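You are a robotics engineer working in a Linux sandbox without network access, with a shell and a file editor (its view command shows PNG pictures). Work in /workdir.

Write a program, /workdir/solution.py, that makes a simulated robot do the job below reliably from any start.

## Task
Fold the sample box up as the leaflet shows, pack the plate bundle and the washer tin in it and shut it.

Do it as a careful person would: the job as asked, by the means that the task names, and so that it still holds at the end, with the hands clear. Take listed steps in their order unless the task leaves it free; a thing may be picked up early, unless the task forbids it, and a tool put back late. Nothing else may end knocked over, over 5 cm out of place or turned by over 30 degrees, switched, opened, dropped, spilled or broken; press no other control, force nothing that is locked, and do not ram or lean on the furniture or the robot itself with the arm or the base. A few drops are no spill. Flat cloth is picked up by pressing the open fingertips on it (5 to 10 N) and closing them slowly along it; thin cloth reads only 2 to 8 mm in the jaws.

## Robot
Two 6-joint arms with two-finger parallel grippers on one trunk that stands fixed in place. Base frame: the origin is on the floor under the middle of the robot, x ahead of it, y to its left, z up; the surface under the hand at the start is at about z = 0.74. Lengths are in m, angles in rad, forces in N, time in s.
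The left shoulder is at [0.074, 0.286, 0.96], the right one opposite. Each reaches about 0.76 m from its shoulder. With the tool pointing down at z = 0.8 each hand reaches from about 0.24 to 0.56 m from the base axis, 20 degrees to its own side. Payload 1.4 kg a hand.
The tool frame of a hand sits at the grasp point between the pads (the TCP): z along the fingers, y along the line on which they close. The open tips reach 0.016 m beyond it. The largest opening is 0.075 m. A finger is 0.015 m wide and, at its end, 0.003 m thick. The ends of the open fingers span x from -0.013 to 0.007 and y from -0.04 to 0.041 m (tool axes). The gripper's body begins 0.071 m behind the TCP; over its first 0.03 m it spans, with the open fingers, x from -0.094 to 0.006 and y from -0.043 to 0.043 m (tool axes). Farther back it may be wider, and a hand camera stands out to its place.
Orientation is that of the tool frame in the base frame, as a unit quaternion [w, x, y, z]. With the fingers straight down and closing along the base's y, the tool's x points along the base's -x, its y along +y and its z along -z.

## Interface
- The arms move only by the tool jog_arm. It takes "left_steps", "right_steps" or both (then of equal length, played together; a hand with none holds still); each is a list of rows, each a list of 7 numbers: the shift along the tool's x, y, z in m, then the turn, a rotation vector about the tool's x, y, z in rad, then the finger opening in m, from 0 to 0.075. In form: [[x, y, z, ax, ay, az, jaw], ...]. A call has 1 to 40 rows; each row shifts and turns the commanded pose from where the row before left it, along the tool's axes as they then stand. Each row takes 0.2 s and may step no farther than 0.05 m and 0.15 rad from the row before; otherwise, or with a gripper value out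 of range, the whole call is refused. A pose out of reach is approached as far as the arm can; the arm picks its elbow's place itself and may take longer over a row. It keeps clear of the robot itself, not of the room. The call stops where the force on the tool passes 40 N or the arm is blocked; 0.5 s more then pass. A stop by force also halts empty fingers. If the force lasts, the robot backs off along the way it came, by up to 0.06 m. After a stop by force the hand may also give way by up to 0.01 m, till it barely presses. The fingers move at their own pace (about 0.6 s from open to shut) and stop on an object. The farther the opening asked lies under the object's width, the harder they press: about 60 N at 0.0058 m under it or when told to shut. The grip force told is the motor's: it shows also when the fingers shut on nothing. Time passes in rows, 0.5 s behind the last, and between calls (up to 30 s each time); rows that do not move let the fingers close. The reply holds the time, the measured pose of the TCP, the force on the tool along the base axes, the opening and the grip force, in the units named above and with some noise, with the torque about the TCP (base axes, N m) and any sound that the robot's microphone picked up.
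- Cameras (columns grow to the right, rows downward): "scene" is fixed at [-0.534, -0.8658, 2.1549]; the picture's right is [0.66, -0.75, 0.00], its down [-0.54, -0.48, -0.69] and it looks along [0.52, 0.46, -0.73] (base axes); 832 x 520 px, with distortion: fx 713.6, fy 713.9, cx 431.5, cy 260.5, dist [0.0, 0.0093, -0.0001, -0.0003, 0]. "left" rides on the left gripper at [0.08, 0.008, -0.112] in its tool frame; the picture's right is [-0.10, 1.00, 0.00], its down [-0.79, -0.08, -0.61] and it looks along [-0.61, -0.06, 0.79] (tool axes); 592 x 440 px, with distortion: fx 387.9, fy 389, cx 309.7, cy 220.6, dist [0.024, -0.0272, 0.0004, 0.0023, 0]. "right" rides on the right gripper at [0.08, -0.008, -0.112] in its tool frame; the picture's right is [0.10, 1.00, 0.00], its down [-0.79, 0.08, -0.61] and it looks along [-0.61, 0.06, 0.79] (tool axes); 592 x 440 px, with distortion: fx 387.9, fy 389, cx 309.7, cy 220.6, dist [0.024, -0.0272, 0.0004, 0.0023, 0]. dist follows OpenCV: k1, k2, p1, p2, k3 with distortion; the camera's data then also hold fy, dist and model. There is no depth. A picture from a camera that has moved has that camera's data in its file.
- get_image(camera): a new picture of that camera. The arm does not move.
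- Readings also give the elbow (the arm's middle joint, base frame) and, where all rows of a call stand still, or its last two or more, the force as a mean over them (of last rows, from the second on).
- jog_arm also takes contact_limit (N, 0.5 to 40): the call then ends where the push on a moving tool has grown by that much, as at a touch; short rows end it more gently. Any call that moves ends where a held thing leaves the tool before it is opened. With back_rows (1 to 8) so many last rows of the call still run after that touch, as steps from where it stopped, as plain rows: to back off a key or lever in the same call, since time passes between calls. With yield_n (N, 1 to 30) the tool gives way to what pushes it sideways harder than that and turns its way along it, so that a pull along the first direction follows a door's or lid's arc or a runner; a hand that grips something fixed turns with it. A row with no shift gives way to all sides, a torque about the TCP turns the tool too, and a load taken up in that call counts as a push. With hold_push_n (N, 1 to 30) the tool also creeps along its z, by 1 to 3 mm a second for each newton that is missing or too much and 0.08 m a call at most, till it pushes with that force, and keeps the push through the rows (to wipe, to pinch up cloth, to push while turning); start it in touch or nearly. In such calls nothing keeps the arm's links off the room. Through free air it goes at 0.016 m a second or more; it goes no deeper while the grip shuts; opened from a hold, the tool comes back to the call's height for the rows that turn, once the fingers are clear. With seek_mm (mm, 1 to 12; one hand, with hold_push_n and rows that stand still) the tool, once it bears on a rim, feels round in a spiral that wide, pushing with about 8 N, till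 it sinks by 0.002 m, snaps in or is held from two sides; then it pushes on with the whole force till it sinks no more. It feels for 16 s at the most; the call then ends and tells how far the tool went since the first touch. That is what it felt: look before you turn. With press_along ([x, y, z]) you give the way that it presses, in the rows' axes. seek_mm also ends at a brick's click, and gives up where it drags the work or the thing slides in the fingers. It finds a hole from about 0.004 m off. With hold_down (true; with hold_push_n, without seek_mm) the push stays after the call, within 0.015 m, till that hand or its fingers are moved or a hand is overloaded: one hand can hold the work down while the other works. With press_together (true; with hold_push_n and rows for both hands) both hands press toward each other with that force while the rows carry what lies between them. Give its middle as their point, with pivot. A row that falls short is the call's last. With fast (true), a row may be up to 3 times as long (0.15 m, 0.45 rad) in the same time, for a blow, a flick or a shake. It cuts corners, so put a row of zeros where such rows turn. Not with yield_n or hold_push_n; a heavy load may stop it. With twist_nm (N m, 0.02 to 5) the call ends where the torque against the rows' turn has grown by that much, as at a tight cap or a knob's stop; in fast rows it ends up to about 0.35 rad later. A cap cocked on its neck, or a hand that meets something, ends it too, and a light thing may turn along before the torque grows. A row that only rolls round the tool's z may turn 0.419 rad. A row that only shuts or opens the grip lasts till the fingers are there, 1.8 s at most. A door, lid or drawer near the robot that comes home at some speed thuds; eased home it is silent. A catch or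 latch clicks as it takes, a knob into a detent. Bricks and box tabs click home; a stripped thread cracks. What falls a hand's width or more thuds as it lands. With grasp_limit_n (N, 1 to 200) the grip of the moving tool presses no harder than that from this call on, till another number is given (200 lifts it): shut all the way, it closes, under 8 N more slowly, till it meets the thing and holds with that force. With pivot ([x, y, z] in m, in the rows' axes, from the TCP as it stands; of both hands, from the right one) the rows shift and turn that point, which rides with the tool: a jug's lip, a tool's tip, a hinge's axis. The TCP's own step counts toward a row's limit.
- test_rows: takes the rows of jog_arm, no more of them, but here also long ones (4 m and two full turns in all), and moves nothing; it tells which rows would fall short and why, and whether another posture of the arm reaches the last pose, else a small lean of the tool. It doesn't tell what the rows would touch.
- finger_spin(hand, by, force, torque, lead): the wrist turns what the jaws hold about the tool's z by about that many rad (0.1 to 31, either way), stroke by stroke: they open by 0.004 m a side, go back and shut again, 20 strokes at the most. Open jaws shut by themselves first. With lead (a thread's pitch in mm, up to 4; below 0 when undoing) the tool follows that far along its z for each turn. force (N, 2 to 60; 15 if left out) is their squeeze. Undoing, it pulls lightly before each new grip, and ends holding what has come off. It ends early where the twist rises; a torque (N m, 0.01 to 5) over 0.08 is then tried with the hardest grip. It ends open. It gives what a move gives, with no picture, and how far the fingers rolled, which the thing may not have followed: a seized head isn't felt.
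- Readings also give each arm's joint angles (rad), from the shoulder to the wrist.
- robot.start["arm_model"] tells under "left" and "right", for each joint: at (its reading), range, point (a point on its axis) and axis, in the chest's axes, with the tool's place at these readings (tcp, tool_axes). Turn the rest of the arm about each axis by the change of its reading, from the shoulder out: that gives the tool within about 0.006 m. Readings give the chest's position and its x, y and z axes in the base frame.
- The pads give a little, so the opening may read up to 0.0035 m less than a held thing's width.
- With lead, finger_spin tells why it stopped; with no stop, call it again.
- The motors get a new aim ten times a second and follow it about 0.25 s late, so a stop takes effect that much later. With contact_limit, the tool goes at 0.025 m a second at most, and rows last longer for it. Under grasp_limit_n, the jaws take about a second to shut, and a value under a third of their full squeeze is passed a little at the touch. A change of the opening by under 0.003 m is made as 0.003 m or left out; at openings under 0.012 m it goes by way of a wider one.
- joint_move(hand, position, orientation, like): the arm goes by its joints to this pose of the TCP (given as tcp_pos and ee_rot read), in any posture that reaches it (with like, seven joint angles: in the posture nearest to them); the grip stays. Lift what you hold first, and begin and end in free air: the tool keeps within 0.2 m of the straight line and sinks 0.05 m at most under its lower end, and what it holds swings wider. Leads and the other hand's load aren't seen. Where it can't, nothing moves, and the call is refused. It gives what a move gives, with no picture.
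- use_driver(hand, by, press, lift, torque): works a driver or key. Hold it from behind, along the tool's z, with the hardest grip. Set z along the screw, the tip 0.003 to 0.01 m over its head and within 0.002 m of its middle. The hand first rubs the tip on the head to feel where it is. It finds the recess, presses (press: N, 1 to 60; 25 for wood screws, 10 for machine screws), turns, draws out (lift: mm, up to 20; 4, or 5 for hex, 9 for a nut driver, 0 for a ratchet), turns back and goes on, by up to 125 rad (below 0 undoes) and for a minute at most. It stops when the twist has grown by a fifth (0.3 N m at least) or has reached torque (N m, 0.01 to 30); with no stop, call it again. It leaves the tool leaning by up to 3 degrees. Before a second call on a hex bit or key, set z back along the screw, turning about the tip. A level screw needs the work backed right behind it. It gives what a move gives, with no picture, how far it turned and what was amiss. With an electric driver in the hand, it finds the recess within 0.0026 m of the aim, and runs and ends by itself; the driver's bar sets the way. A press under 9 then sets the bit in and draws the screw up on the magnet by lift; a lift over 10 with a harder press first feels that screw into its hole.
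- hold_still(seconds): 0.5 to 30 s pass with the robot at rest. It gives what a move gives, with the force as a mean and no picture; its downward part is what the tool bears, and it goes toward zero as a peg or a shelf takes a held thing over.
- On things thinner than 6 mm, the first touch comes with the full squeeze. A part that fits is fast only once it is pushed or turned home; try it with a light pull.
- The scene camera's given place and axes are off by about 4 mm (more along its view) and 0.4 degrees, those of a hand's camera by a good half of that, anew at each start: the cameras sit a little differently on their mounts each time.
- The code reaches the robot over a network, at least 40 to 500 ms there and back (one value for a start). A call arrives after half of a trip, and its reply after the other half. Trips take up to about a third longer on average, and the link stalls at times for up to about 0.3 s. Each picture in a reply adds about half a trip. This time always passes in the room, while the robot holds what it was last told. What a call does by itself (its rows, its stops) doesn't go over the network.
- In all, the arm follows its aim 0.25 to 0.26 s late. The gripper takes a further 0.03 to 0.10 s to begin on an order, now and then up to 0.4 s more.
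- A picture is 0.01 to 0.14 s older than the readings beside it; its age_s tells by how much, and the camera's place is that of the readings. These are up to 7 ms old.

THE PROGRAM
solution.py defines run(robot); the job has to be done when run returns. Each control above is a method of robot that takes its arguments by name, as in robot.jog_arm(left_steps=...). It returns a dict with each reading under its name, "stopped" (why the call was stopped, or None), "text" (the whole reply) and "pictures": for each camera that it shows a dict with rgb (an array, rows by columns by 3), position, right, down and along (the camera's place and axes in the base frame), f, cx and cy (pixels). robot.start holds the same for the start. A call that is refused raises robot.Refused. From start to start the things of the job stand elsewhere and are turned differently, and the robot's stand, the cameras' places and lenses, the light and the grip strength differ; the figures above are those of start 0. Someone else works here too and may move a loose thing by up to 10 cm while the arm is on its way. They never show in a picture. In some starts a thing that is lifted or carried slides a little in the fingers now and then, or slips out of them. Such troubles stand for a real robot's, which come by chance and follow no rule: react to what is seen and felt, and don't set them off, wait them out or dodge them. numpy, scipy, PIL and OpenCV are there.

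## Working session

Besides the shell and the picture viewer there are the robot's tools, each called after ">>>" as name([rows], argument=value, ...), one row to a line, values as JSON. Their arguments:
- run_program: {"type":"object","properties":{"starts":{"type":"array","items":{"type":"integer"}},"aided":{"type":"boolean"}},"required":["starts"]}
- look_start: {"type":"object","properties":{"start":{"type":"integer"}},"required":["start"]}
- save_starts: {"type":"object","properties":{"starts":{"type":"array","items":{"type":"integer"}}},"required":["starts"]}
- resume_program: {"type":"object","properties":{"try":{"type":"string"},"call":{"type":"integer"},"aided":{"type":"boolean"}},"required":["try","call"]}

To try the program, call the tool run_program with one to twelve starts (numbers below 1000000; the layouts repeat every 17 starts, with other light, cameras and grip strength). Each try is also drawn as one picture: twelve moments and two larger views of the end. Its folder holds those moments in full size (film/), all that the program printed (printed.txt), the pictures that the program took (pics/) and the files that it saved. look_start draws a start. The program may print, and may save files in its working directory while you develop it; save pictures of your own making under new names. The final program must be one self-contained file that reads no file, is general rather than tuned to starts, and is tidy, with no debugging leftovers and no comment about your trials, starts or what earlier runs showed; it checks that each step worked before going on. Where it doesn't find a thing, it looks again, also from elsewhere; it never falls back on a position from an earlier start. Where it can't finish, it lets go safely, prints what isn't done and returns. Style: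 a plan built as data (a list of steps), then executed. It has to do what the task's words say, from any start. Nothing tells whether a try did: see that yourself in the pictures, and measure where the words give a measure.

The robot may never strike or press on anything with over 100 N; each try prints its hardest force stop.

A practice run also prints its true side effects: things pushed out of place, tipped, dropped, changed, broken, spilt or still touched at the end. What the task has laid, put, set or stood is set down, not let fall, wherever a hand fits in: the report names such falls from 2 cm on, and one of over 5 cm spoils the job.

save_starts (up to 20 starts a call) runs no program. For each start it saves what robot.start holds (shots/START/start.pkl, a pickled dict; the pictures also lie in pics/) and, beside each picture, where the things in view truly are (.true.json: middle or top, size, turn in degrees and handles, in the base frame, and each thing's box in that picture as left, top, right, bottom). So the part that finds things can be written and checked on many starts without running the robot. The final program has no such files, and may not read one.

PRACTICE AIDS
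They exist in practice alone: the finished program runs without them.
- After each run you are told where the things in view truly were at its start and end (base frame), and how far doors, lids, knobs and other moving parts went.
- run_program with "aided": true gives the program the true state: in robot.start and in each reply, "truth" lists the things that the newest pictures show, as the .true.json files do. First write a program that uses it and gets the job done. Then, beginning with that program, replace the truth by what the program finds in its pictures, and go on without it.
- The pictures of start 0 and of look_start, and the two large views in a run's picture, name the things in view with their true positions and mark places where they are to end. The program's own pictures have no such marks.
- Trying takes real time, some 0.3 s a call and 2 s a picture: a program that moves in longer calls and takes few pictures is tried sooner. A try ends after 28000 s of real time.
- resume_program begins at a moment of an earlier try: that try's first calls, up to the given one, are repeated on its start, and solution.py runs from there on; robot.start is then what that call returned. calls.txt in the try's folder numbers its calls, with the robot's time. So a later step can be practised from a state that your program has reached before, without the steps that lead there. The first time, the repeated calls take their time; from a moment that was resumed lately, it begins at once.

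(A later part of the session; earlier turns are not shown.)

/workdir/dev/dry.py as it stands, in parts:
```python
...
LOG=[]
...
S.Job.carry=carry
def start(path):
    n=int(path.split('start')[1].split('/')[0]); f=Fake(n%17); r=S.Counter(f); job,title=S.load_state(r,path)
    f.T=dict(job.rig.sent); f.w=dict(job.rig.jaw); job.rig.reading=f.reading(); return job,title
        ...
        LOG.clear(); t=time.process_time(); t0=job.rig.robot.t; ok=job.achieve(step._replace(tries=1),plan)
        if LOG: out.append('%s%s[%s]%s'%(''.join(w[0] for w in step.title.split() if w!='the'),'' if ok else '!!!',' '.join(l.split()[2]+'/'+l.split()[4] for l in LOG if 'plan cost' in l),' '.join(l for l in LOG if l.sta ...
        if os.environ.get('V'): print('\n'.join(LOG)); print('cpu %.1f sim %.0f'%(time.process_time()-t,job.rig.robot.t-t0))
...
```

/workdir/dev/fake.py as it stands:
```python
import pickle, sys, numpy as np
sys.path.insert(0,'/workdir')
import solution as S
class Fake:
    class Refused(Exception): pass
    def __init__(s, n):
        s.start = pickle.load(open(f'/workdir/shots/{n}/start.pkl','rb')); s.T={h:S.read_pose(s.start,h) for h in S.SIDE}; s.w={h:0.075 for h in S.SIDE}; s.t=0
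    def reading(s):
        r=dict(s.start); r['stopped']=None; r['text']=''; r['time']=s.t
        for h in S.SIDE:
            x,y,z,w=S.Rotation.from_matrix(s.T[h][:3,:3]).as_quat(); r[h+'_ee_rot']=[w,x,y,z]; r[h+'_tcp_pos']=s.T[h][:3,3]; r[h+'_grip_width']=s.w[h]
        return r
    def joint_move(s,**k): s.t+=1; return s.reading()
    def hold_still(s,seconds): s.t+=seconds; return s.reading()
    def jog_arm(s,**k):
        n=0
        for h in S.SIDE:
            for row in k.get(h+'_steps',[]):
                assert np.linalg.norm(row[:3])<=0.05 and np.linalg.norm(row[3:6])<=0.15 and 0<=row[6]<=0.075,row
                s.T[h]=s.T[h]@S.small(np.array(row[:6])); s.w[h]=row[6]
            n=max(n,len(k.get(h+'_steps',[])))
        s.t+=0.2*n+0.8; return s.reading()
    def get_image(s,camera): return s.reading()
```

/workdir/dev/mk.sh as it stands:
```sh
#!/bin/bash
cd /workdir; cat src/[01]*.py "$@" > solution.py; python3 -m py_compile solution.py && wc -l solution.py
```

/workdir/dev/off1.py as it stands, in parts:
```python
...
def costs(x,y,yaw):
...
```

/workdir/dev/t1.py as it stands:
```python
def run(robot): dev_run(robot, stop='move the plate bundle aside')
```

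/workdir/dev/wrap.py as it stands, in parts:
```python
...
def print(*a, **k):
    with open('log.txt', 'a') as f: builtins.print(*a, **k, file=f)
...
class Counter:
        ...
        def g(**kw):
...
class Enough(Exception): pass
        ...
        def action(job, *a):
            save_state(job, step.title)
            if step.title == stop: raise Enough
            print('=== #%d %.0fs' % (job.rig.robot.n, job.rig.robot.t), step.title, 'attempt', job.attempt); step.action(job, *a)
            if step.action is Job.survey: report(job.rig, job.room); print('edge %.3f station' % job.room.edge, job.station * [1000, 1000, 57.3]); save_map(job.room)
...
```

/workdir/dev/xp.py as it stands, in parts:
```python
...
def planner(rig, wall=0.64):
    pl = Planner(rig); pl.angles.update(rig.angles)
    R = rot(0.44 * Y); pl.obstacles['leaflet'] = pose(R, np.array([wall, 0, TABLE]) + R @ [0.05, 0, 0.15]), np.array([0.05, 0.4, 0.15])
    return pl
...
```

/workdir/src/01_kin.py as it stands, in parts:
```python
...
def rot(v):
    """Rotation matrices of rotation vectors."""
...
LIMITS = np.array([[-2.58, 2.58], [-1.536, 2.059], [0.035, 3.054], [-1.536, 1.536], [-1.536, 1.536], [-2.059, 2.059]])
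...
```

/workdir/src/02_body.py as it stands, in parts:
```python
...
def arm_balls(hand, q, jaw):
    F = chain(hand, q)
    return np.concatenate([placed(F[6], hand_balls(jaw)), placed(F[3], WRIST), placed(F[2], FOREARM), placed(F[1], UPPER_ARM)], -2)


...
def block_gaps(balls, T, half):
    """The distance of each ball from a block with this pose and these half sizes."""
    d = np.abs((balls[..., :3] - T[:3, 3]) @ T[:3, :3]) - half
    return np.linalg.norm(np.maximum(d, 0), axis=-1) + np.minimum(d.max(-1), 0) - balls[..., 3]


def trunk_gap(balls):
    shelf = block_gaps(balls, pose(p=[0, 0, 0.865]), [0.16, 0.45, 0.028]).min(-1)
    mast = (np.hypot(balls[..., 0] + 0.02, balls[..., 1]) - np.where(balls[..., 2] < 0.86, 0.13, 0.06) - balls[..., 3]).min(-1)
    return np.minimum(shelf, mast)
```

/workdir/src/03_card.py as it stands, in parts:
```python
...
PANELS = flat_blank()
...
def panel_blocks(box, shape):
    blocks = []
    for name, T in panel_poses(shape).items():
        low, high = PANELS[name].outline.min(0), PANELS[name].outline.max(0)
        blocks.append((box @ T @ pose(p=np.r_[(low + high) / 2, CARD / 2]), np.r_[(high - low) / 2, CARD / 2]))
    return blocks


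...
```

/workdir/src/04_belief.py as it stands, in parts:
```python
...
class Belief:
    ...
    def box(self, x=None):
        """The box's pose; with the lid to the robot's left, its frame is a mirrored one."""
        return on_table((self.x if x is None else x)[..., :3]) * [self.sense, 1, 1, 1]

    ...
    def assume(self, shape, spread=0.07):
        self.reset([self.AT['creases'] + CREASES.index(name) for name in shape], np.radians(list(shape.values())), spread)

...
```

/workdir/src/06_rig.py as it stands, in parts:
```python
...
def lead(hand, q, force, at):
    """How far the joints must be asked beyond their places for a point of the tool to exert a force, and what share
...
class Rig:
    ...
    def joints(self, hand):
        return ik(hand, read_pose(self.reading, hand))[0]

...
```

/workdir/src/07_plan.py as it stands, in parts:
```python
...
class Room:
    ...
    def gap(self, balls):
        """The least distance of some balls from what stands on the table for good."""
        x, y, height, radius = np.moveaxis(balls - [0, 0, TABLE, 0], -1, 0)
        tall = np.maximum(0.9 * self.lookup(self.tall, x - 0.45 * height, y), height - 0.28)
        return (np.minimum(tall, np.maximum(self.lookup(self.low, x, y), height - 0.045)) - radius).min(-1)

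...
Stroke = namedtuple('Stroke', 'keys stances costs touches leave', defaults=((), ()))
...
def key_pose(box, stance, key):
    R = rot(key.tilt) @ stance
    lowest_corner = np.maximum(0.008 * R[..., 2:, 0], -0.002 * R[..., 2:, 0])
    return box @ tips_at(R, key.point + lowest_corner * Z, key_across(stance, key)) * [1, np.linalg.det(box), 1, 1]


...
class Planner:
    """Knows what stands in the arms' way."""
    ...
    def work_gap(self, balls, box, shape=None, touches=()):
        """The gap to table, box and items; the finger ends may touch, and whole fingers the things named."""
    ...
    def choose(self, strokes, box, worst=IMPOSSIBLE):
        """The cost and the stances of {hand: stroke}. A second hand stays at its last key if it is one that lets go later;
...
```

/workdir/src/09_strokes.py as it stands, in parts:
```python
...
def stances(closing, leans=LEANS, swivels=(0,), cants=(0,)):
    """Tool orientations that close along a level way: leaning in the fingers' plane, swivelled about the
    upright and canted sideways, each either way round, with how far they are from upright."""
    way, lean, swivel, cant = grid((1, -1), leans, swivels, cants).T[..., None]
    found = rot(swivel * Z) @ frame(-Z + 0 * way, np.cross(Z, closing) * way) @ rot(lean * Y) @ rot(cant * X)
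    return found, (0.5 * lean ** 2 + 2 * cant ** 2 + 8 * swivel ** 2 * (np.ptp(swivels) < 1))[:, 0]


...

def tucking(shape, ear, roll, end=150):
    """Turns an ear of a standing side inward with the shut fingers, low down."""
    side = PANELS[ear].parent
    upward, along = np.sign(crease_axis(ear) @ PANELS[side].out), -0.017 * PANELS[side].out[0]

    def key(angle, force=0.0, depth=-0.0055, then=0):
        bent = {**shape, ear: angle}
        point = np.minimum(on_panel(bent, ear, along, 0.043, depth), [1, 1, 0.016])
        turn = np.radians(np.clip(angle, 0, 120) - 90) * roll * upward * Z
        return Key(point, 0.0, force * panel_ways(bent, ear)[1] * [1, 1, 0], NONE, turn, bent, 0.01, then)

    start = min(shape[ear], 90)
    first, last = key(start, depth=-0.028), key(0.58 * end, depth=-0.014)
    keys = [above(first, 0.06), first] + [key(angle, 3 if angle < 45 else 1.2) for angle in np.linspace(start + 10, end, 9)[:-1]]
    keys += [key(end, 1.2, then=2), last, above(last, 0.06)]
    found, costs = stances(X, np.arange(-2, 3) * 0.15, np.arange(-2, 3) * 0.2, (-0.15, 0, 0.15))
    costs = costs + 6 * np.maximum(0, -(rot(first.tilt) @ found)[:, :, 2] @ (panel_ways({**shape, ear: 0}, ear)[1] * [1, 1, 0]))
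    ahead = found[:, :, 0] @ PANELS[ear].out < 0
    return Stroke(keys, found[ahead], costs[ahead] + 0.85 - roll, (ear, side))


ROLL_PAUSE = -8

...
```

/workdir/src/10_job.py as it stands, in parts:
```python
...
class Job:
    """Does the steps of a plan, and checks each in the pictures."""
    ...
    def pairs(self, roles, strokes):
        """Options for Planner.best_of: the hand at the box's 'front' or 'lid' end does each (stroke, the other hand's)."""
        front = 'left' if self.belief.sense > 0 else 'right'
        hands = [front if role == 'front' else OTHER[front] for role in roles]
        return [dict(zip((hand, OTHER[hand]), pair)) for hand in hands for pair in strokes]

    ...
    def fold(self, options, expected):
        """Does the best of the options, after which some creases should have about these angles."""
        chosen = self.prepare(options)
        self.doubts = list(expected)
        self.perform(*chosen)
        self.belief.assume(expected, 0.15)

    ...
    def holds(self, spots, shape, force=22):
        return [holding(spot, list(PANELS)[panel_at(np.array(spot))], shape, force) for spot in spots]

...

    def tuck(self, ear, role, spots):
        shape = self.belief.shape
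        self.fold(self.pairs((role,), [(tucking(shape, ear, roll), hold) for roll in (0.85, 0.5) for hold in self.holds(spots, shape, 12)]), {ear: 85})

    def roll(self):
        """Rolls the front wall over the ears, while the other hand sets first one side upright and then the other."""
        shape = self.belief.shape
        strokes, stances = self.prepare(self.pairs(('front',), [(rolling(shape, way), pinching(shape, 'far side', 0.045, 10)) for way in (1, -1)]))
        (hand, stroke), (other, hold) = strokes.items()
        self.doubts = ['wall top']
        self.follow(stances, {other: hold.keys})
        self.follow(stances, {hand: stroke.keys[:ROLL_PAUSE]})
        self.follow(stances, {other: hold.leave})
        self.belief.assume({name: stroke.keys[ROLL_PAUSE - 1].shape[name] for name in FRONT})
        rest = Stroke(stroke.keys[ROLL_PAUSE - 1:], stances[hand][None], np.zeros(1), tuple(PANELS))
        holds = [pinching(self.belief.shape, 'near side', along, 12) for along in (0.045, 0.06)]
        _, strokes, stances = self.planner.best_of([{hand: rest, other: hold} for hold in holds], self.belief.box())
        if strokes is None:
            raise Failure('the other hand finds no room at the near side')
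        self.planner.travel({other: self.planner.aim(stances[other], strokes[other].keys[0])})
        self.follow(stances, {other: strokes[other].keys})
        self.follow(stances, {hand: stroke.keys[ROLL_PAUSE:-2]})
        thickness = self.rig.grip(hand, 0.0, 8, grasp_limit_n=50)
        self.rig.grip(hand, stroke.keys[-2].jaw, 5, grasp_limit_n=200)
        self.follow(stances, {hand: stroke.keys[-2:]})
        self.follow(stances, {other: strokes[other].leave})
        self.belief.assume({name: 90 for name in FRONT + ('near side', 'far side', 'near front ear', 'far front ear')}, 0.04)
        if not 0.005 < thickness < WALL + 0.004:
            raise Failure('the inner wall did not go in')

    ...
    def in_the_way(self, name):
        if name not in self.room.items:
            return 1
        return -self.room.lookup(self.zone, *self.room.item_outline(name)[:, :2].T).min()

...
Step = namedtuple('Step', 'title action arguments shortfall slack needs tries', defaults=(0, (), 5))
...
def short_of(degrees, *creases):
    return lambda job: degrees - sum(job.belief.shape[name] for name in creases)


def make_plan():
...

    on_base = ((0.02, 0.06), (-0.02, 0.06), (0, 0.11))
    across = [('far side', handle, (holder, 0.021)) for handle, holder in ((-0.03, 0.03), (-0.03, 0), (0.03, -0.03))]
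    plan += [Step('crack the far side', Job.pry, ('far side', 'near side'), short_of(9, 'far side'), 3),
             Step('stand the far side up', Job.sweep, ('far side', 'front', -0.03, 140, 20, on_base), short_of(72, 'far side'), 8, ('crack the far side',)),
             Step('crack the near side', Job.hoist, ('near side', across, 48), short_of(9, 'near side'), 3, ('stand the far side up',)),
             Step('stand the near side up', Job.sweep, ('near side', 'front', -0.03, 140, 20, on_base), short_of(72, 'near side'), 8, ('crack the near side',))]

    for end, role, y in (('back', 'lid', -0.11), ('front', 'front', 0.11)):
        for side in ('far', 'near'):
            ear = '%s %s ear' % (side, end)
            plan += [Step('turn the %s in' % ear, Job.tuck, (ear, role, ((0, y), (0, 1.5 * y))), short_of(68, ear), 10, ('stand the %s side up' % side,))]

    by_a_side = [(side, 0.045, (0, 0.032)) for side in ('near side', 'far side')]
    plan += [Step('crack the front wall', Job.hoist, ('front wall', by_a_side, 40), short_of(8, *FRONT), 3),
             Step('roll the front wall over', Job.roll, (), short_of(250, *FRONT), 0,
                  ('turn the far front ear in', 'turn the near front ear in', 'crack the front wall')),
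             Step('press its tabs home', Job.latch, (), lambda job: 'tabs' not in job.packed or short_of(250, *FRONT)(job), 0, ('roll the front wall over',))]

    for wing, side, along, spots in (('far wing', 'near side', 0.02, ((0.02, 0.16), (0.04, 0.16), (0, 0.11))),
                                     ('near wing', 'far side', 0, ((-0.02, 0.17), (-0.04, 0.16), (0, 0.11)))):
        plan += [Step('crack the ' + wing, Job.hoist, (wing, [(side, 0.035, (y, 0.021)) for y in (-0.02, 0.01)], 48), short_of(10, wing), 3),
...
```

```bash
cd /workdir/dev; cat > why.py <<'E'
from dry import *
def why(job, hand, stroke, box=None, top=3):
    pl=job.planner; b=job.belief; box=b.box() if box is None else box
    q,margin=b.joints(hand,np.stack([S.key_pose(box,stroke.stances,k) for k in stroke.keys],1))
    extra,share=S.lead(hand,q,np.array([box[:3,:3]@k.force for k in stroke.keys]),S.END); asked=q+extra
    spare=np.minimum(asked-S.LIMITS[:,0],S.LIMITS[:,1]-asked).min(-1); m=np.minimum(margin,spare+0.1)
    room=np.array([pl.room.gap(S.arm_balls(hand,q[:,i],k.jaw)) for i,k in enumerate(stroke.keys)]).T
    trunk=np.array([np.minimum(S.trunk_gap(S.arm_balls(hand,q[:,i],k.jaw))-0.008,S.trunk_gap(S.arm_balls(hand,asked[:,i],k.jaw))-0.006) for i,k in enumerate(stroke.keys)]).T
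    work=np.array([pl.work_gap(S.arm_balls(hand,q[:,i],k.jaw),box,k.shape,stroke.touches) for i,k in enumerate(stroke.keys)]).T
    soft=lambda g,w:3*np.maximum(0,1-g/w)**2+5*(g<0)
    cost=stroke.costs+8*(1-share.min(1))**2+soft(m.min(1)-0.04,0.2)+soft(np.minimum(room,trunk).min(1),0.025)+soft(work.min(1),0.008)
    for s in np.argsort(cost)[:top]:
        i=work[s].argmin(); k=stroke.keys[i]; balls=S.arm_balls(hand,q[s,i],k.jaw)
        near=sorted((round(float(S.block_gaps(balls,T,h).min())*1000),n,int(S.block_gaps(balls,T,h).argmin())) for n,(T,h) in zip(S.PANELS,S.panel_blocks(box,k.shape or b.shape)))[:3]
        print(hand,'cost %.1f'%cost[s],'z',stroke.stances[s][:,2].round(2).tolist(),'x',stroke.stances[s][:,0].round(2).tolist(),'margin %.2f@%d'%(m[s].min(),m[s].argmin()),'share %.2f'%share[s].min(),'room %.0f@%d trunk %.0f@%d work %.0f@%d'%(room[s].min()*1000,room[s].argmin(),trunk[s].min()*1000,trunk[s].argmin(),work[s].min()*1000,i),near if work[s].min()<0.004 else '')
class Got(Exception): pass
def options_for(job,step):
    old=S.Planner.best_of
    def grab(self,options,box): raise Got(options)
    S.Planner.best_of=grab
    try: step.action(job,*step.arguments)
    except Got as g: return g.args[0]
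    finally: S.Planner.best_of=old
SHAPES={}
def shape_before(title):
    sh={n:0.0 for n in S.CREASES}
    for st in S.make_plan():
        if st.title==title: return sh,st
        a=st.arguments; f=st.action.__name__
        sh.update({a[0]:14} if f in('pry','hoist') else {a[0]:min(0.57*a[3],96)} if f=='sweep' else {a[0]:85} if f=='tuck' else {n:90 for n in S.FRONT+('near side','far side','near front ear','far front ear')} if f=='roll' else {'back wall':20} if f=='lift_lid' else {'back wall':50,'lid':8} if f=='tip_lid' else {})
def setup(run,title,place=None):
    job,_=start(sorted(glob.glob(f'/workdir/runs/{run}/state*.pkl'))[1]); job.belief.x[:3]=job.station if place is None else place
    for n in list(job.room.items):
        if job.in_the_way(n)>0 and 'pack' not in title: del job.room.items[n]
    sh,st=shape_before(title); job.belief.assume(sh); return job,st
if __name__=='__main__':
    job,st=setup(sys.argv[1],sys.argv[2]); 
    for o in options_for(job,st)[:int(sys.argv[3]) if len(sys.argv)>3 else 2]:
        print('option',job.planner.choose(o,job.belief.box())[0])
        for h,s in o.items(): why(job,h,s,top=2)
E
python3 why.py 069_start5 'turn the far back ear in' 3; python3 why.py 069_start5 'turn the far front ear in' 1
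```

```text
option 136.4999115744778
right cost 41.5 z [-0.25, 0.21, -0.94] x [0.37, -0.88, -0.3] margin -0.43@10 share 1.00 room 94@1 trunk 27@10 work 29@1 
right cost 45.7 z [-0.18, 0.12, -0.98] x [0.2, -0.97, -0.15] margin -0.48@10 share 1.00 room 84@1 trunk 36@1 work 29@1 
left cost 0.0 z [0.0, -0.0, -1.0] x [0.0, 1.0, -0.0] margin 0.42@2 share 1.00 room 159@0 trunk 90@3 work 20@2 
left cost 0.0 z [0.0, 0.0, -1.0] x [-0.28, -0.96, -0.0] margin 0.54@0 share 1.00 room 162@0 trunk 89@3 work 19@2 
option 136.4999115744778
right cost 41.5 z [-0.25, 0.21, -0.94] x [0.37, -0.88, -0.3] margin -0.43@10 share 1.00 room 94@1 trunk 27@10 work 29@1 
right cost 45.7 z [-0.18, 0.12, -0.98] x [0.2, -0.97, -0.15] margin -0.48@10 share 1.00 room 84@1 trunk 36@1 work 29@1 
left cost 0.0 z [0.0, 0.0, -1.0] x [-0.28, -0.96, -0.0] margin 0.39@0 share 1.00 room 107@1 trunk 91@3 work 20@2 
left cost 0.0 z [0.0, -0.0, -1.0] x [0.0, 1.0, -0.0] margin 0.58@0 share 1.00 room 99@1 trunk 90@3 work 20@2 
option 109.98307253501734
right cost 15.0 z [-0.2, 0.08, -0.98] x [0.39, -0.91, -0.15] margin -0.07@10 share 1.00 room 86@1 trunk 46@1 work 29@1 
right cost 18.1 z [-0.25, 0.21, -0.94] x [0.37, -0.88, -0.3] margin -0.11@10 share 1.00 room 106@1 trunk 28@10 work 29@1 
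left cost 0.0 z [0.0, -0.0, -1.0] x [0.0, 1.0, -0.0] margin 0.42@2 share 1.00 room 159@0 trunk 90@3 work 20@2 
left cost 0.0 z [0.0, 0.0, -1.0] x [-0.28, -0.96, -0.0] margin 0.54@0 share 1.00 room 162@0 trunk 89@3 work 19@2 
option 2.3821140603855193
left cost 2.4 z [0.0, 0.0, -1.0] x [0.39, 0.92, 0.0] margin 0.12@0 share 1.00 room 87@1 trunk 49@1 work 25@1 
left cost 2.5 z [-0.2, -0.08, -0.98] x [0.39, 0.91, -0.15] margin 0.16@10 share 1.00 room 99@1 trunk 65@1 work 26@1 
right cost 0.0 z [-0.09, 0.05, -1.0] x [-0.86, 0.5, 0.1] margin 0.28@0 share 1.00 room 207@0 trunk 71@3 work 9@2 
right cost 0.0 z [-0.09, -0.05, -1.0] x [0.87, 0.49, -0.1] margin 0.44@0 share 1.00 room 179@1 trunk 61@3 work 15@2 
```

```bash
cd /workdir; for d in runs/0[3-6]*; do sed -n '/^def run/,$p' $d/solution.py 2>/dev/null | grep -H --label=$d "fold_ear\|ear_stroke" | cut -c1-260; done; grep -A1 -h "^--- .* ear" runs/0[3-6]*/printed.txt | grep -v '^--$' | cut -c1-170 | tail -24
```

```text
runs/031_start11:    for n in ('left front ear', 'right front ear'): fold_ear(pl, 'left', n, (0, 0.11, 0.003), 'back wall')
runs/031_start11:    for n in ('left back ear', 'right back ear'): fold_ear(pl, 'right', n, (0, -0.11, 0.003), 'front wall')
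runs/032_start11:    for n in ('left front ear', 'right front ear'): fold_ear(pl, 'left', n, (0, 0.11, 0.003), 'back wall'); save(rig)
runs/032_start11:    for n in ('left back ear', 'right back ear'): fold_ear(pl, 'right', n, (0, -0.11, 0.003), 'front wall'); save(rig)
runs/034_start11:    for n in ('left front ear', 'right front ear'): fold_ear(pl, 'left', n, (0, 0.11, 0.003), 'back wall'); save(rig)
runs/034_start11:    for n in ('left back ear', 'right back ear'): fold_ear(pl, 'right', n, (0, -0.11, 0.003), 'front wall'); save(rig)
runs/036_start11:    for n in ('left front ear', 'right front ear'): fold_ear(pl, 'left', n, (0, 0.11, 0.003), 'back wall'); save(rig)
runs/036_start11:    for n in ('left back ear', 'right back ear'): fold_ear(pl, 'right', n, (0, -0.11, 0.003), 'front wall'); save(rig)
runs/037_start11:    for n in ('left front ear', 'right front ear'): fold_ear(pl, 'left', n, (0, 0.11, 0.003), 'back wall'); save(rig)
runs/037_start11:    for n in ('left back ear', 'right back ear'): fold_ear(pl, 'right', n, (0, -0.11, 0.003), 'front wall'); save(rig)
runs/038_start11:    for n in ('left front ear', 'right front ear'): fold_ear(pl, 'left', n, (0, 0.11, 0.003), 'back wall')
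runs/038_start11:    for n in ('left back ear', 'right back ear'): fold_ear(pl, 'right', n, (0, -0.11, 0.003), 'front wall')
runs/039_start11:    for n in ('left front ear', 'right front ear'): fold_ear(pl, 'left', n, (0, 0.11, 0.003), 'back wall')
runs/039_start11:    for n in ('left back ear', 'right back ear'): fold_ear(pl, 'right', n, (0, -0.11, 0.003), 'front wall')
runs/040_start11:    fold_ear(pl, 'left', 'left front ear', (0, 0.11, 0.003), 'back wall')
runs/042_start11:    for n in ('left front ear', 'right front ear'): fold_ear(pl, 'left', n, (0, 0.11, 0.003), 'back wall'); save(rig)
runs/042_start11:    for n in ('left back ear', 'right back ear'): fold_ear(pl, 'right', n, (0, -0.11, 0.003), 'front wall'); save(rig)
--- right back ear
pair right cost 0.00 [ 0.  0. -1.] [ 0.7 -0.7  0. ] hold [   0. -110.    3.] [-0. -0. -1.] [ 0.7  0.7 -0. ] time 0.6
--- left front ear
pair left cost 0.00 [ 0.  0. -1.] [0.3 1.  0. ] hold [  0. 110.   3.] [-0.  0. -1.] [ 0.8 -0.5 -0. ] time 0.6
--- right front ear
pair left cost 0.00 [ 0.  0. -1.] [0.3 1.  0. ] hold [  0. 110.   3.] [ 0. -0. -1.] [-0.8  0.5 -0. ] time 0.5
--- left back ear
pair right cost 0.04 [-0.1 -0.1 -1. ] [-0.7  0.7  0. ] hold [   0. -110.    3.] [-0. -0. -1.] [ 0.7  0.7 -0. ] time 0.6
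--- right back ear
pair right cost 0.00 [ 0.  0. -1.] [ 1.  -0.3  0. ] hold [   0. -110.    3.] [-0.  0. -1.] [ 1.  -0.2 -0. ] time 0.5
--- left front ear
pair left cost 0.00 [ 0.  0. -1.] [0. 1. 0.] hold [  0. 110.   3.] [ 0.1 -0.1 -1. ] [ 0.7 -0.7  0.1] time 0.4
--- right front ear
pair left cost 0.08 [ 0.   0.3 -1. ] [0.  1.  0.3] hold [  0. 110.   3.] [ 0. -0. -1.] [-0.2  1.  -0. ] time 0.3
--- left back ear
pair right cost 1.03 [ 0.1 -0.3 -1. ] [ 0.2 -0.9  0.3] hold [   0. -110.    3.] [-0. -0. -1.] [ 1.   0.2 -0. ] time 0.3
--- right back ear
pair right cost 1.37 [ 0.3 -0.2 -0.9] [ 0.4 -0.9  0.3] hold [   0. -110.    3.] [-0.  0. -1.] [ 0.4 -0.9 -0. ] time 0.3
--- left front ear
pair left cost 1.47 [ 0.1 -0.1 -1. ] [0.4 0.9 0. ] hold [  0. 110.   3.] [ 0.1 -0.1 -1. ] [ 0.6 -0.8  0.1] time 0.6
--- left front ear
pair left cost 1.59 [ 0.  0. -1.] [0.4 0.9 0. ] hold [  0. 110.   3.] [ 0.1 -0.1 -1. ] [ 0.7 -0.7  0.1] time 0.3
--- right front ear
pair left cost 250.56 [ 0.2  0.1 -1. ] [0.4 0.9 0.1] hold [  0. 110.   3.] [ 0. -0. -1.] [-0.4  0.9 -0. ] time 0.3
```

```bash
cd /workdir; sed -n '/^def ear_stroke/,/return Stroke/p' runs/038_start11/solution.py | tail -9 | cut -c1-250; grep -A9 -h "^--- left back ear" runs/038_start11/printed.txt | cut -c1-200 | tail -12; grep -A9 -h "^--- left front ear" runs/039_start11/printed.txt | cut -c1-200 | tail -10
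```

```text
def ear_stroke(pl, name, end=150):
    axis, out, normal = panel_axes(pl, name, {name: 0}); low = 0.004 * np.sign(axis[2])
    def key(a, F, depth=-0.006, dz=0):
        return Key(on_panel(pl, name, low, 0.04, depth, {name: a}) + dz * Z, 0.0, F * panel_axes(pl, name, {name: a})[2], angles={name: a}, step=0.012)
    a0 = min(pl.angles[name], 90)
    keys = [key(a0, 0, -0.022, 0.05), key(a0, 0, -0.022)] + [key(a, 0.8) for a in np.linspace(a0 + 15, end - 10, 7)] + [key(end, 0.8)]
    keys += [key(end * 0.58, 0, -0.012), key(end * 0.58, 0, -0.012, 0.05)]
    return Stroke(keys, *stances(X, [-0.45, -0.3, -0.15, 0, 0.15, 0.3, 0.45], np.arange(0, 3.1, 0.26), [-0.3, -0.15, 0, 0.15, 0.3]), (name, PANELS[name].parent))
--- left back ear
pair right cost 0.04 [-0.1 -0.1 -1. ] [-0.7  0.7  0. ] hold [   0. -110.    3.] [-0. -0. -1.] [ 0.7  0.7 -0. ] time 0.6
  307s hold l aim [  -0. -110.    3.] miss [ 1.5 -0.4 -0.4] F [ 0.7 -0.6 13.2] w 49.8 lag 32mm 4deg
  312s  r aim [-67.6  46.6  37.9] miss [-7.4 -0.8  5.4] F [ 2.2  2.  -0.8] w 0.0 lag 6mm 1deg
   #107 {'ls': 79.8, 'lfe': 8.1, 'rfe': 4.8, 'rs': 81.1}
  #111 free {'rs': 81.1, 'rfe': 4.8, 'ls': 79.7, 'lfe': 8.1} moved [-0.6  0.3 -0.4] tilt 0
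--- right back ear
pair right cost 0.00 [ 0.  0. -1.] [ 1.  -0.3  0. ] hold [   0. -110.    3.] [-0.  0. -1.] [ 1.  -0.2 -0. ] time 0.5
  333s hold l aim [  -0. -110.    3.] miss [-0.4 -1.6 -0.8] F [-0.8  0.1 16. ] w 50.0 lag 28mm 2deg
  338s  r aim [66.6 46.6 37.4] miss [20.3 72.6  7. ] F [-0.2 11.   9.7] w 0.0 lag 66mm 13deg
--- left front ear
pair left cost 0.00 [ 0.  0. -1.] [0. 1. 0.] hold [  0. 110.   3.] [ 0.1 -0.1 -1. ] [ 0.7 -0.7  0.1] time 0.4
  256s hold r aim [  0.  110.    3.8] miss [-0.   0.6 -0.1] F [ 0.5 -0.1 14.2] w 50.0 lag 48mm 7deg
  260s  l aim [ -62.9 -112.5   17.9] miss [-6.9 -2.4 -0.1] F [-3.1 -1.8 -0.5] w 0.0 lag 14mm 2deg
   #86 {'lfe': 25.1, 'bw': 2.0, 'fw': -3.9, 'ls': 101.6, 'rs': 81.1}
  264s  l aim [-63.4 -43.5  17.8] miss [-18.7   0.6   5. ] F [-1.5 -0.8  0.2] w 0.0 lag 11mm 3deg
   #89 {'ls': 104.0, 'lfe': 12.4, 'lbe': -2.9, 'fw': -1.6, 'rs': 81.0}
  #93 free {'rs': 81.0, 'ls': 79.8, 'lfe': 12.3} moved [-7.  -0.8  3.2] tilt 0
--- right front ear
pair left cost 0.08 [ 0.   0.3 -1. ] [0.  1.  0.3] hold [  0. 110.   3.] [ 0. -0. -1.] [-0.2  1.  -0. ] time 0.3
```

```bash
cd /workdir; python3 - <<'E'
p='/workdir/src/09_strokes.py'; s=open(p).read()
s=s.replace('''def tucking(shape, ear, roll, end=150):
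    """Turns an ear of a standing side inward with the shut fingers, low down."""''','''def tucking(shape, ear, span, end=150):
    """Turns an ear of a standing side inward with the narrow edge of the shut fingers, low down; over this span of
    its angles the hand turns with it."""''')
s=s.replace("turn = np.radians(np.clip(angle, 0, 120) - 90) * roll * upward * Z","turn = np.radians(np.clip(angle, *span) - 90) * upward * Z")
s=s.replace("return Stroke(keys, found[ahead], costs[ahead] + 0.85 - roll, (ear, side))","return Stroke(keys, found[ahead], costs[ahead] + 1 - np.ptp(span) / 102, (ear, side))")
open(p,'w').write(s)
p='/workdir/src/10_job.py'; s=open(p).read()
s=s.replace("""        self.fold(self.pairs((role,), [(tucking(shape, ear, roll), hold) for roll in (0.85, 0.5) for hold in self.holds(spots, shape, 12)]), {ear: 85})""",
"""        strokes = [tucking(shape, ear, span) for span in ((13, 115), (13, 85), (13, 62), (35, 115))]
        self.fold(self.pairs((role,), [(stroke, hold) for stroke in strokes for hold in self.holds(spots, shape, 12)]), {ear: 85})""")
open(p,'w').write(s)
E
dev/mk.sh dev/wrap.py dev/t1.py; cd dev; sed -i "s/' '.join(l.split()\[2\]+'\/'+l.split()\[4\] for l in LOG if 'plan cost' in l)/costs()/" dry.py; python3 - <<'E'
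s=open('dry.py').read()
s=s.replace("def start(path):","def costs():\n    c=[l.split()[2]+'/'+l.split()[4] for l in LOG if 'plan cost' in l]; return ' '.join(c if len(c)<5 else c[:2]+['..%d..'%len(c)]+c[-2:])\ndef start(path):")
open('dry.py','w').write(s)
E
timeout 570 python3 dry.py 069_start5 2>&1 | tail
```

```text
2083 solution.py
069_start5 [405. 110. 180.] mpba[0.0/0] mwta[0.0/0] sbir[0.0/0 0.0/0] cfs[0.3/2] sfsu[1.7/2] cns[0.1/0] snsu[0.4/0] tfbei[2.7/5] tnbei!!![100.0/None 100.0/None ..21.. 100.0/None 100.0/None]turn the near back ear in: the hands find no room for it sim 265 calls 91 cpu 22
```

```bash
cd /workdir/dev; python3 why.py 069_start5 'turn the near back ear in' 8 | grep -v "^left"
```

```text
option 200.34113221991296
right cost 105.3 z [0.12, -0.17, -0.98] x [-0.2, -0.97, 0.15] margin -0.91@4 share 1.00 room 208@8 trunk 9@1 work 28@1 
right cost 106.3 z [0.15, -0.03, -0.99] x [-0.2, -0.98, 0.0] margin -0.92@4 share 1.00 room 214@8 trunk 23@1 work 27@1 
option 200.34113221991296
right cost 105.3 z [0.12, -0.17, -0.98] x [-0.2, -0.97, 0.15] margin -0.91@4 share 1.00 room 208@8 trunk 9@1 work 28@1 
right cost 106.3 z [0.15, -0.03, -0.99] x [-0.2, -0.98, 0.0] margin -0.92@4 share 1.00 room 214@8 trunk 23@1 work 27@1 
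option 200.63524986697178
right cost 105.6 z [0.12, -0.17, -0.98] x [-0.2, -0.97, 0.15] margin -0.91@4 share 1.00 room 236@11 trunk 9@1 work 28@1 
right cost 106.6 z [0.15, -0.03, -0.99] x [-0.2, -0.98, 0.0] margin -0.92@4 share 1.00 room 235@11 trunk 23@1 work 27@1 
option 200.63524986697178
right cost 105.6 z [0.12, -0.17, -0.98] x [-0.2, -0.97, 0.15] margin -0.91@4 share 1.00 room 236@11 trunk 9@1 work 28@1 
right cost 106.6 z [0.15, -0.03, -0.99] x [-0.2, -0.98, 0.0] margin -0.92@4 share 1.00 room 235@11 trunk 23@1 work 27@1 
option 195.5766289445959
right cost 100.6 z [-0.2, -0.08, -0.98] x [-0.39, -0.91, 0.15] margin -0.87@12 share 1.00 room 289@3 trunk 8@1 work 28@1 
right cost 102.0 z [-0.14, 0.06, -0.99] x [-0.39, -0.92, 0.0] margin -0.89@12 share 1.00 room 264@3 trunk 23@1 work 27@1 
option 195.5766289445959
right cost 100.6 z [-0.2, -0.08, -0.98] x [-0.39, -0.91, 0.15] margin -0.87@12 share 1.00 room 289@3 trunk 8@1 work 28@1 
right cost 102.0 z [-0.14, 0.06, -0.99] x [-0.39, -0.92, 0.0] margin -0.89@12 share 1.00 room 264@3 trunk 23@1 work 27@1 
option 186.6652265411649
right cost 91.7 z [0.25, -0.21, -0.94] x [0.37, -0.88, 0.3] margin -0.82@1 share 1.00 room 159@8 trunk 38@0 work 5@10 
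right cost 93.6 z [0.2, -0.08, -0.98] x [0.39, -0.91, 0.15] margin -0.84@1 share 1.00 room 179@8 trunk 44@1 work 12@9 
option 186.6652265411649
right cost 91.7 z [0.25, -0.21, -0.94] x [0.37, -0.88, 0.3] margin -0.82@1 share 1.00 room 159@8 trunk 38@0 work 5@10 
right cost 93.6 z [0.2, -0.08, -0.98] x [0.39, -0.91, 0.15] margin -0.84@1 share 1.00 room 179@8 trunk 44@1 work 12@9 
```

```bash
cd /workdir; for r in 041 042 043 044; do echo "## $r"; sed -n '/^def ear_stroke/,/return Stroke/p' runs/${r}_start11/solution.py | cut -c1-220 | md5sum; sed -n '/^def run/,$p' runs/${r}_start11/solution.py | cut -c1-220| head -12; grep -A7 -h "^--- .* ear" runs/${r}_start11/printed.txt | grep "^---\|pair\|free" | cut -c1-170; done
```

```text
## 041
130ca78e358ecaaddca1640c80db1745  -
def run(robot):
    rig = restore(robot, '/workdir/runs/040_start11/state152.pkl'); pl = planner(rig, 0.66)
    pl.travel('right', PARK['right']); nudge(pl, 'left', 'left side', -0.03); save(rig)
    roll_front(pl)
## 042
130ca78e358ecaaddca1640c80db1745  -
def run(robot):
    rig = restore(robot, '/workdir/runs/036_start11/state043.pkl'); pl = planner(rig, 0.66)
    fold_panel(pl, 'left', 'left side', -0.03, 170, [(0.02, 0.06, 'base'), (0.02, 0.11, 'back wall')]); save(rig)
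    hoist(pl, 'right side', [('left side', a, (b, 0.021)) for a, b in ((-0.03, -0.03), (-0.03, 0), (0.03, 0.03))]); save(rig)
    assert min(pl.angles['left side'], pl.angles['right side']) > 5
    fold_panel(pl, 'left', 'right side', 0.03, 170, [(-0.02, 0.06, 'base'), (0, 0.11, 'back wall')]); save(rig)
    assert min(pl.angles['left side'], pl.angles['right side']) > 60
    for n in ('left front ear', 'right front ear'): fold_ear(pl, 'left', n, (0, 0.11, 0.003), 'back wall'); save(rig)
    for n in ('left back ear', 'right back ear'): fold_ear(pl, 'right', n, (0, -0.11, 0.003), 'front wall'); save(rig)
    assert min(pl.angles[n] for n in CREASES if 'ear' in n) > 60; hoist(pl, 'front wall', [('right side', -0.045, (0, 0.032)), ('left side', 0.045, (0, 0.032))]); save(rig)
    assert pl.angles['front wall'] > 4
    pl.travel('right', PARK['right']); nudge(pl, 'left', 'left side', -0.03); save(rig)
--- left front ear
pair left cost 1.59 [ 0.  0. -1.] [0.4 0.9 0. ] hold [  0. 110.   3.] [ 0.1 -0.1 -1. ] [ 0.7 -0.7  0.1] time 0.3
  #90 free {'rs': 82.8, 'rfe': -9.0, 'rbe': -8.9, 'ls': 72.0, 'lfe': 90.6} moved [-0.1  0.   0. ] tilt 0
--- right front ear
pair left cost 250.56 [ 0.2  0.1 -1. ] [0.4 0.9 0.1] hold [  0. 110.   3.] [ 0. -0. -1.] [-0.4  0.9 -0. ] time 0.3
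## 043
130ca78e358ecaaddca1640c80db1745  -
def run(robot):
    rig = restore(robot, '/workdir/runs/036_start11/state043.pkl'); pl = planner(rig, 0.66)
    name = 'left side'; st = panel_stroke(pl, name, -0.03, 138, 10)
    h, o, st, A, H = pair(pl, [('left', st, hold_stroke(np.array([0.02, 0.11, CARD]), on='back wall', angles={name: 135}))]); take_places(pl, h, o, A, H)
    A = touch_down(rig, h, A[1:4], A); rig.move({h: A[4:-3]})
    back = [a._replace(force=NONE) for a in A[-2:-8:-1]]
    for secs in (0, 0, 0, 30, 30, 60):
        rig.move({h: A[-3:] if rig.aim[h].force.any() else A[-6:]}); peek(rig, h)
        for _ in range(secs // 30): rig.robot.hold_still(seconds=30)
        if secs: peek(rig, h)
        rig.move({h: back}); print('after', secs); peek(rig, h)
    rig.robot.hold_still(seconds=20); peek(rig, h)
## 044
130ca78e358ecaaddca1640c80db1745  -
def run(robot):
    rig = restore(robot, '/workdir/runs/041_start11/state177.pkl'); pl = planner(rig, 0.66); h = 'left'; B = rig.belief.box()
    R = B[:3, :3].T @ rig.aim[h].pose[:3, :3]
    def go(y, z, F, jaw, label='', n=1):
        rig.move({h: pl.aims(R, [Key(np.array([-0.015, y, z]), jaw, np.array(F, float), Y, step=0.007)] * n)})
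        if label: pk(rig, h, label)
    for cycle in range(4):
        go(-0.04, 0.055, (0, 0, -14), 0.052, 'press')
        if rig.tips(h)[2] < TABLE + 0.045: break
        go(-0.04, 0.064, (0, 0, -1), 0.052, 'ease')
    save(rig)
    for a, F in ((220, 4), (240, 3), (260, 1)):
```

```bash
cd /workdir; sed -n '/^def run/,$p' runs/040_start11/solution.py | cut -c1-260| head -14; grep -v "^ *$" runs/040_start11/printed.txt | grep -A7 "^--- .* ear" | cut -c1-170; sed -n '/^def ear_stroke/,/return Stroke/p' runs/040_start11/solution.py | cut -c1-220 | tail -11; grep -A7 -h "^--- .* ear" runs/039_start11/printed.txt | tail -24 | grep "^---\|pair\|free\|#" | cut -c1-170
```

```text
def run(robot):
    rig = restore(robot, '/workdir/runs/039_start11/state129.pkl'); pl = planner(rig, 0.66)
    fold_ear(pl, 'left', 'left front ear', (0, 0.11, 0.003), 'back wall')
    save(rig)
    assert min(pl.angles[n] for n in CREASES if 'ear' in n) > 60; hoist(pl, 'front wall', [('right side', -0.045, (0, 0.032)), ('left side', 0.045, (0, 0.032))]); save(rig)
    assert pl.angles['front wall'] > 4
    roll_front(pl)
--- left front ear
pair left cost 1.47 [ 0.1 -0.1 -1. ] [0.4 0.9 0. ] hold [  0. 110.   3.] [ 0.1 -0.1 -1. ] [ 0.6 -0.8  0.1] time 0.6
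  373s hold r aim [ -0.  110.    3.8] miss [ 0.7  0.3 -0.2] F [ 1.9 -0.  13.7] w 50.0 lag 49mm 7deg
  377s  l aim [ -59.4 -107.8   16. ] miss [ 5.3 -2.6 -1. ] F [-3.  -0.9 -0.4] w 0.0 lag 8mm 1deg
   #134 {'lfe': 60.4, 'lbe': 86.1, 'rbe': 85.4, 'ls': 89.7, 'rfe': 85.1, 'rs': 75.9}
  381s  l aim [-64.6 -43.7  16. ] miss [-4.6  0.1  0.1] F [ 1.3 -1.4 -1.5] w 0.0 lag 6mm 1deg
   #137 {'lfe': 159.5, 'ls': 69.1, 'rbe': 85.3, 'lbe': 86.0, 'rfe': 85.1, 'rs': 75.9}
  #141 free {'rs': 75.9, 'rfe': 85.1, 'rbe': 85.3, 'ls': 68.2, 'lfe': 91.4, 'lbe': 86.0} moved [ 0.1 -0.1 -0. ] tilt 0
    axis, _, inward = panel_axes(pl, name, {name: 0}); upward = np.sign(axis[2])
    def key(a, F, depth=-0.0055, dz=0):
        point = on_panel(pl, name, -0.017 * upward, 0.043, depth, {name: a}); point[2] = min(point[2], 0.016) + dz
        return Key(point, 0.0, F * panel_axes(pl, name, {name: a})[2] * [1, 1, 0], NONE, np.radians(np.clip(a, 0, 120) - 90) * 0.85 * upward * Z, {name: a}, 0.01)
    a0 = min(pl.angles[name], 90)
    keys = [key(a0, 0, -0.028, 0.06), key(a0, 0, -0.028)] + [key(a, 3.0 if a < 45 else 1.2) for a in np.linspace(a0 + 10, end, 9)]
    keys += [key(end * 0.58, 0, -0.014), key(end * 0.58, 0, -0.014, 0.06)]
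    found, costs = stances(X, [-0.3, -0.15, 0, 0.15, 0.3], (-0.4, -0.2, 0, 0.2, 0.4), [-0.15, 0, 0.15])
    ahead = found[:, :, 0] @ PANELS[name].out < 0
    costs = costs + 6 * np.maximum(0, -(rot(keys[0].tilt) @ found)[:, :, 2] @ (inward * [1, 1, 0]))
    return Stroke(keys, found[ahead], costs[ahead], (name, PANELS[name].parent))
--- right front ear
pair left cost 0.08 [ 0.   0.3 -1. ] [0.  1.  0.3] hold [  0. 110.   3.] [ 0. -0. -1.] [-0.2  1.  -0. ] time 0.3
   #98 {'rfe': 49.5, 'rs': 89.3, 'lfe': 12.3, 'ls': 79.8}
   #101 {'rfe': 148.8, 'rs': 76.5, 'ls': 79.7}
  #105 free {'rs': 76.3, 'rfe': 85.2, 'ls': 79.7, 'lfe': 12.3} moved [0.  0.1 0. ] tilt 0
--- left back ear
pair right cost 1.03 [ 0.1 -0.3 -1. ] [ 0.2 -0.9  0.3] hold [   0. -110.    3.] [-0. -0. -1.] [ 1.   0.2 -0. ] time 0.3
   #110 {'lbe': 42.0, 'rfe': 85.2, 'lfe': 12.3, 'ls': 82.3, 'rs': 76.3}
   #113 {'lbe': 150.6, 'ls': 73.6, 'rfe': 85.2, 'lfe': 12.3, 'rs': 76.3}
  #117 free {'rs': 76.3, 'rfe': 85.1, 'ls': 73.6, 'lfe': 12.3, 'lbe': 86.1} moved [-0.  -0.1 -0. ] tilt 0
--- right back ear
pair right cost 1.37 [ 0.3 -0.2 -0.9] [ 0.4 -0.9  0.3] hold [   0. -110.    3.] [-0.  0. -1.] [ 0.4 -0.9 -0. ] time 0.3
   #122 {'rbe': 55.1, 'rfe': 85.2, 'lfe': 12.3, 'rs': 84.4, 'lbe': 86.1, 'ls': 73.6}
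   #125 {'rbe': 149.3, 'rs': 75.9, 'rfe': 85.2, 'lfe': 12.3, 'lbe': 86.0, 'ls': 73.5}
  #129 free {'rs': 75.9, 'rfe': 85.2, 'rbe': 85.4, 'ls': 73.5, 'lfe': 12.3, 'lbe': 86.0} moved [0. 0. 0.] tilt 0
```

```bash
cd /workdir; python3 - <<'E'
p='/workdir/src/10_job.py'; s=open(p).read()
a=s.index("    def tuck("); b=s.index("    def roll(")
s=s[:a]+'''    def tuck(self, ear, holders):
        shape, options = self.belief.shape, []
        for span in ((13, 115), (35, 115), (13, 85), (60, 115), (13, 62), (90, 115)):
            for role, spots in holders.items():
                options += self.pairs((role,), [(tucking(shape, ear, span), hold) for hold in self.holds(spots, shape, 12)])
        self.fold(options, {ear: 85})

'''+s[b:]
a=s.index("    for end, role, y in (("); b=s.index("    by_a_side")
s=s[:a]+'''    for end, holders in (('back', {'front': ((0, 0.26),), 'lid': ((0, -0.11),)}), ('front', {'front': ((0, 0.11),)})):
        for side in ('far', 'near'):
            ear = '%s %s ear' % (side, end)
            plan += [Step('turn the %s in' % ear, Job.tuck, (ear, holders), short_of(68, ear), 10, ('stand the %s side up' % side,))]

'''+s[b:]
open(p,'w').write(s)
p='/workdir/src/09_strokes.py'; s=open(p).read()
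old=s[s.index("    found, costs = stances(X, np.arange(-2, 3) * 0.15"):s.index("ROLL_PAUSE = ")]
new='''    found, costs = stances(X, np.arange(-2, 3) * 0.15, np.arange(-2, 3) * 0.2, (-0.15, 0, 0.15, 0.3, -0.3))
    fingers = (rot(first.tilt) @ found)[:, :, 2]
    leading = [fingers @ PANELS[side].out * -1, fingers @ PANELS[ear].out * -1]
    costs = costs + sum(3 * np.maximum(0, 0.003 * span[0] - lead) for lead in leading) + 1 - np.ptp(span) / 102
    ahead = found[:, :, 0] @ PANELS[ear].out < 0
    return Stroke(keys, found[ahead], costs[ahead], (ear, side))


'''
s=s.replace(old,new)
open(p,'w').write(s)
E
dev/mk.sh dev/wrap.py dev/t1.py; cd dev;  GO=1 timeout 570 python3 dry.py 069_start5 2>&1 | tail
```

```text
2087 solution.py
069_start5 [405. 110. 180.] mpba[0.0/0] mwta[0.0/0] sbir[0.0/0 0.0/0] cfs[0.3/2] sfsu[1.7/2] cns[0.1/0] snsu[0.4/0] tfbei[1.4/9] tnbei[1.2/0] tffei[0.6/2] tnfei[1.0/5] cfw[1.7/2] rfwo[1.4/0 0.6/1] pith[0.0/0] cfw!!![100.0/None 100.0/None ..21.. 100.0/None 100.0/None]crack the far wing: the hands find no room for it ffw[100.0/None 100.0/None ..106.. 100.0/None 0.3/2] cnw[0.1/0] fnw[0.2/2] cf[0.2/0] ff[0.0/0] cbw[0.5/1] sbwu[0.5/1] ppb[0.1/1] pwt[0.2/0] sl[0.2/0] sim 787 calls 236 cpu 58
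```

```bash
cd /workdir/dev; python3 why.py 069_start5 'crack the far wing' 4; for r in 052 053 054 055 056 057 058 059 060; do grep -h -A1 "^--- hoist .*wing" ../runs/${r}_start11/printed.txt | cut -c1-170;  sed -n '/^def run/,$p' ../runs/${r}_start11/solution.py | grep "hoist(.*wing" | cut -c1-200; done
```

```text
option 134.609711652648
left cost 37.1 z [0.0, 0.64, -0.76] x [0.0, 0.76, 0.64] margin -0.14@6 share 1.00 room 139@6 trunk 67@6 work -10@6 [(-10, 'near front ear', 40), (-8, 'front wall', 52), (-7, 'inner wall', 40)]
left cost 39.6 z [0.0, 0.39, -0.92] x [0.0, 0.92, 0.39] margin -0.44@6 share 1.00 room 119@6 trunk 53@6 work 6@6 
right cost 0.0 z [0.0, -0.0, -1.0] x [-0.5, 0.87, -0.0] margin 0.27@0 share 1.00 room 114@2 trunk 48@3 work 12@3 
right cost 0.0 z [-0.0, 0.0, -1.0] x [0.26, -0.97, -0.0] margin 0.32@0 share 1.00 room 107@2 trunk 50@3 work 17@3 
option 134.609711652648
left cost 37.1 z [0.0, 0.64, -0.76] x [0.0, 0.76, 0.64] margin -0.14@6 share 1.00 room 139@6 trunk 67@6 work -10@6 [(-10, 'near front ear', 40), (-8, 'front wall', 52), (-7, 'inner wall', 40)]
left cost 39.6 z [0.0, 0.39, -0.92] x [0.0, 0.92, 0.39] margin -0.44@6 share 1.00 room 119@6 trunk 53@6 work 6@6 
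right cost 0.0 z [0.0, -0.0, -1.0] x [-0.5, 0.87, -0.0] margin 0.40@0 share 1.00 room 108@2 trunk 55@3 work 13@3 
right cost 0.0 z [0.0, -0.0, -1.0] x [-0.26, 0.97, -0.0] margin 0.29@0 share 1.00 room 109@2 trunk 50@3 work 16@3 
option 232.4277997417857
right cost 42.4 z [0.0, -0.56, -0.83] x [0.0, -0.83, 0.56] margin -0.33@1 share 1.00 room 123@6 trunk 46@6 work -5@6 [(-5, 'near back ear', 13), (-5, 'near side', 11), (33, 'base', 9)]
right cost 44.2 z [0.0, -0.64, -0.76] x [0.0, -0.76, 0.64] margin -0.34@1 share 1.00 room 119@6 trunk 59@6 work -6@6 [(-6, 'near back ear', 13), (-5, 'near side', 11), (29, 'near wing', 40)]
left cost 2.0 z [0.0, 0.64, -0.76] x [0.0, -0.76, -0.64] margin 0.19@0 share 0.61 room 122@2 trunk 43@3 work 5@3 
left cost 3.8 z [-0.24, 0.42, -0.88] x [0.44, -0.76, -0.48] margin 0.13@0 share 0.62 room 124@1 trunk 42@3 work 2@3 [(2, 'near back ear', 51), (5, 'back wall', 51), (5, 'base', 51)]
option 232.4277997417857
right cost 42.4 z [0.0, -0.56, -0.83] x [0.0, -0.83, 0.56] margin -0.33@1 share 1.00 room 123@6 trunk 46@6 work -5@6 [(-5, 'near back ear', 13), (-5, 'near side', 11), (33, 'base', 9)]
right cost 44.2 z [0.0, -0.64, -0.76] x [0.0, -0.76, 0.64] margin -0.34@1 share 1.00 room 119@6 trunk 59@6 work -6@6 [(-6, 'near back ear', 13), (-5, 'near side', 11), (29, 'near wing', 40)]
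left cost 13.7 z [-0.56, 0.33, -0.76] x [0.66, -0.39, -0.64] margin 0.45@0 share 0.50 room 146@1 trunk 53@3 work -4@3 [(-4, 'lid', 48), (9, 'far wing', 0), (22, 'back wall', 49)]
left cost 14.6 z [-0.64, 0.01, -0.76] x [0.76, -0.01, -0.64] margin 0.13@0 share 0.57 room 151@1 trunk 39@3 work -4@3 [(-4, 'lid', 48), (7, 'far wing', 0), (26, 'near wing', 48)]
--- hoist left wing
pair left cost 0.18 [ 0.   0.6 -0.8] [ 0.  -0.8 -0.6] hold [-103.2  193.     3. ] [-0.  0. -1.] [ 0.4 -0.9 -0. ] time 1.1
    hoist(pl, 'left wing', [('right side', -0.035, (b, 0.021)) for b in (-0.02, 0.01)]); save(rig)
    hoist(pl, 'right wing', [('left side', 0.035, (b, 0.021)) for b in (0.02, -0.01)]); save(rig)
--- hoist left wing
pair left cost 0.18 [ 0.   0.6 -0.8] [ 0.  -0.8 -0.6] hold [-103.2  193.     3. ] [-0.  0. -1.] [ 0.4 -0.9 -0. ] time 0.9
--
--- hoist right wing
pair left cost 0.02 [ 0.   0.2 -1. ] [ 0.  -1.  -0.2] hold [103.2 193.    3. ] [-0.  0. -1.] [ 0.8 -0.5 -0. ] time 1.7
    hoist(pl, 'left wing', [('right side', -0.035, (b, 0.021)) for b in (-0.02, 0.01)]); save(rig)
    hoist(pl, 'right wing', [('left side', 0.035, (b, 0.021)) for b in (0.02, -0.01)]); save(rig)
```

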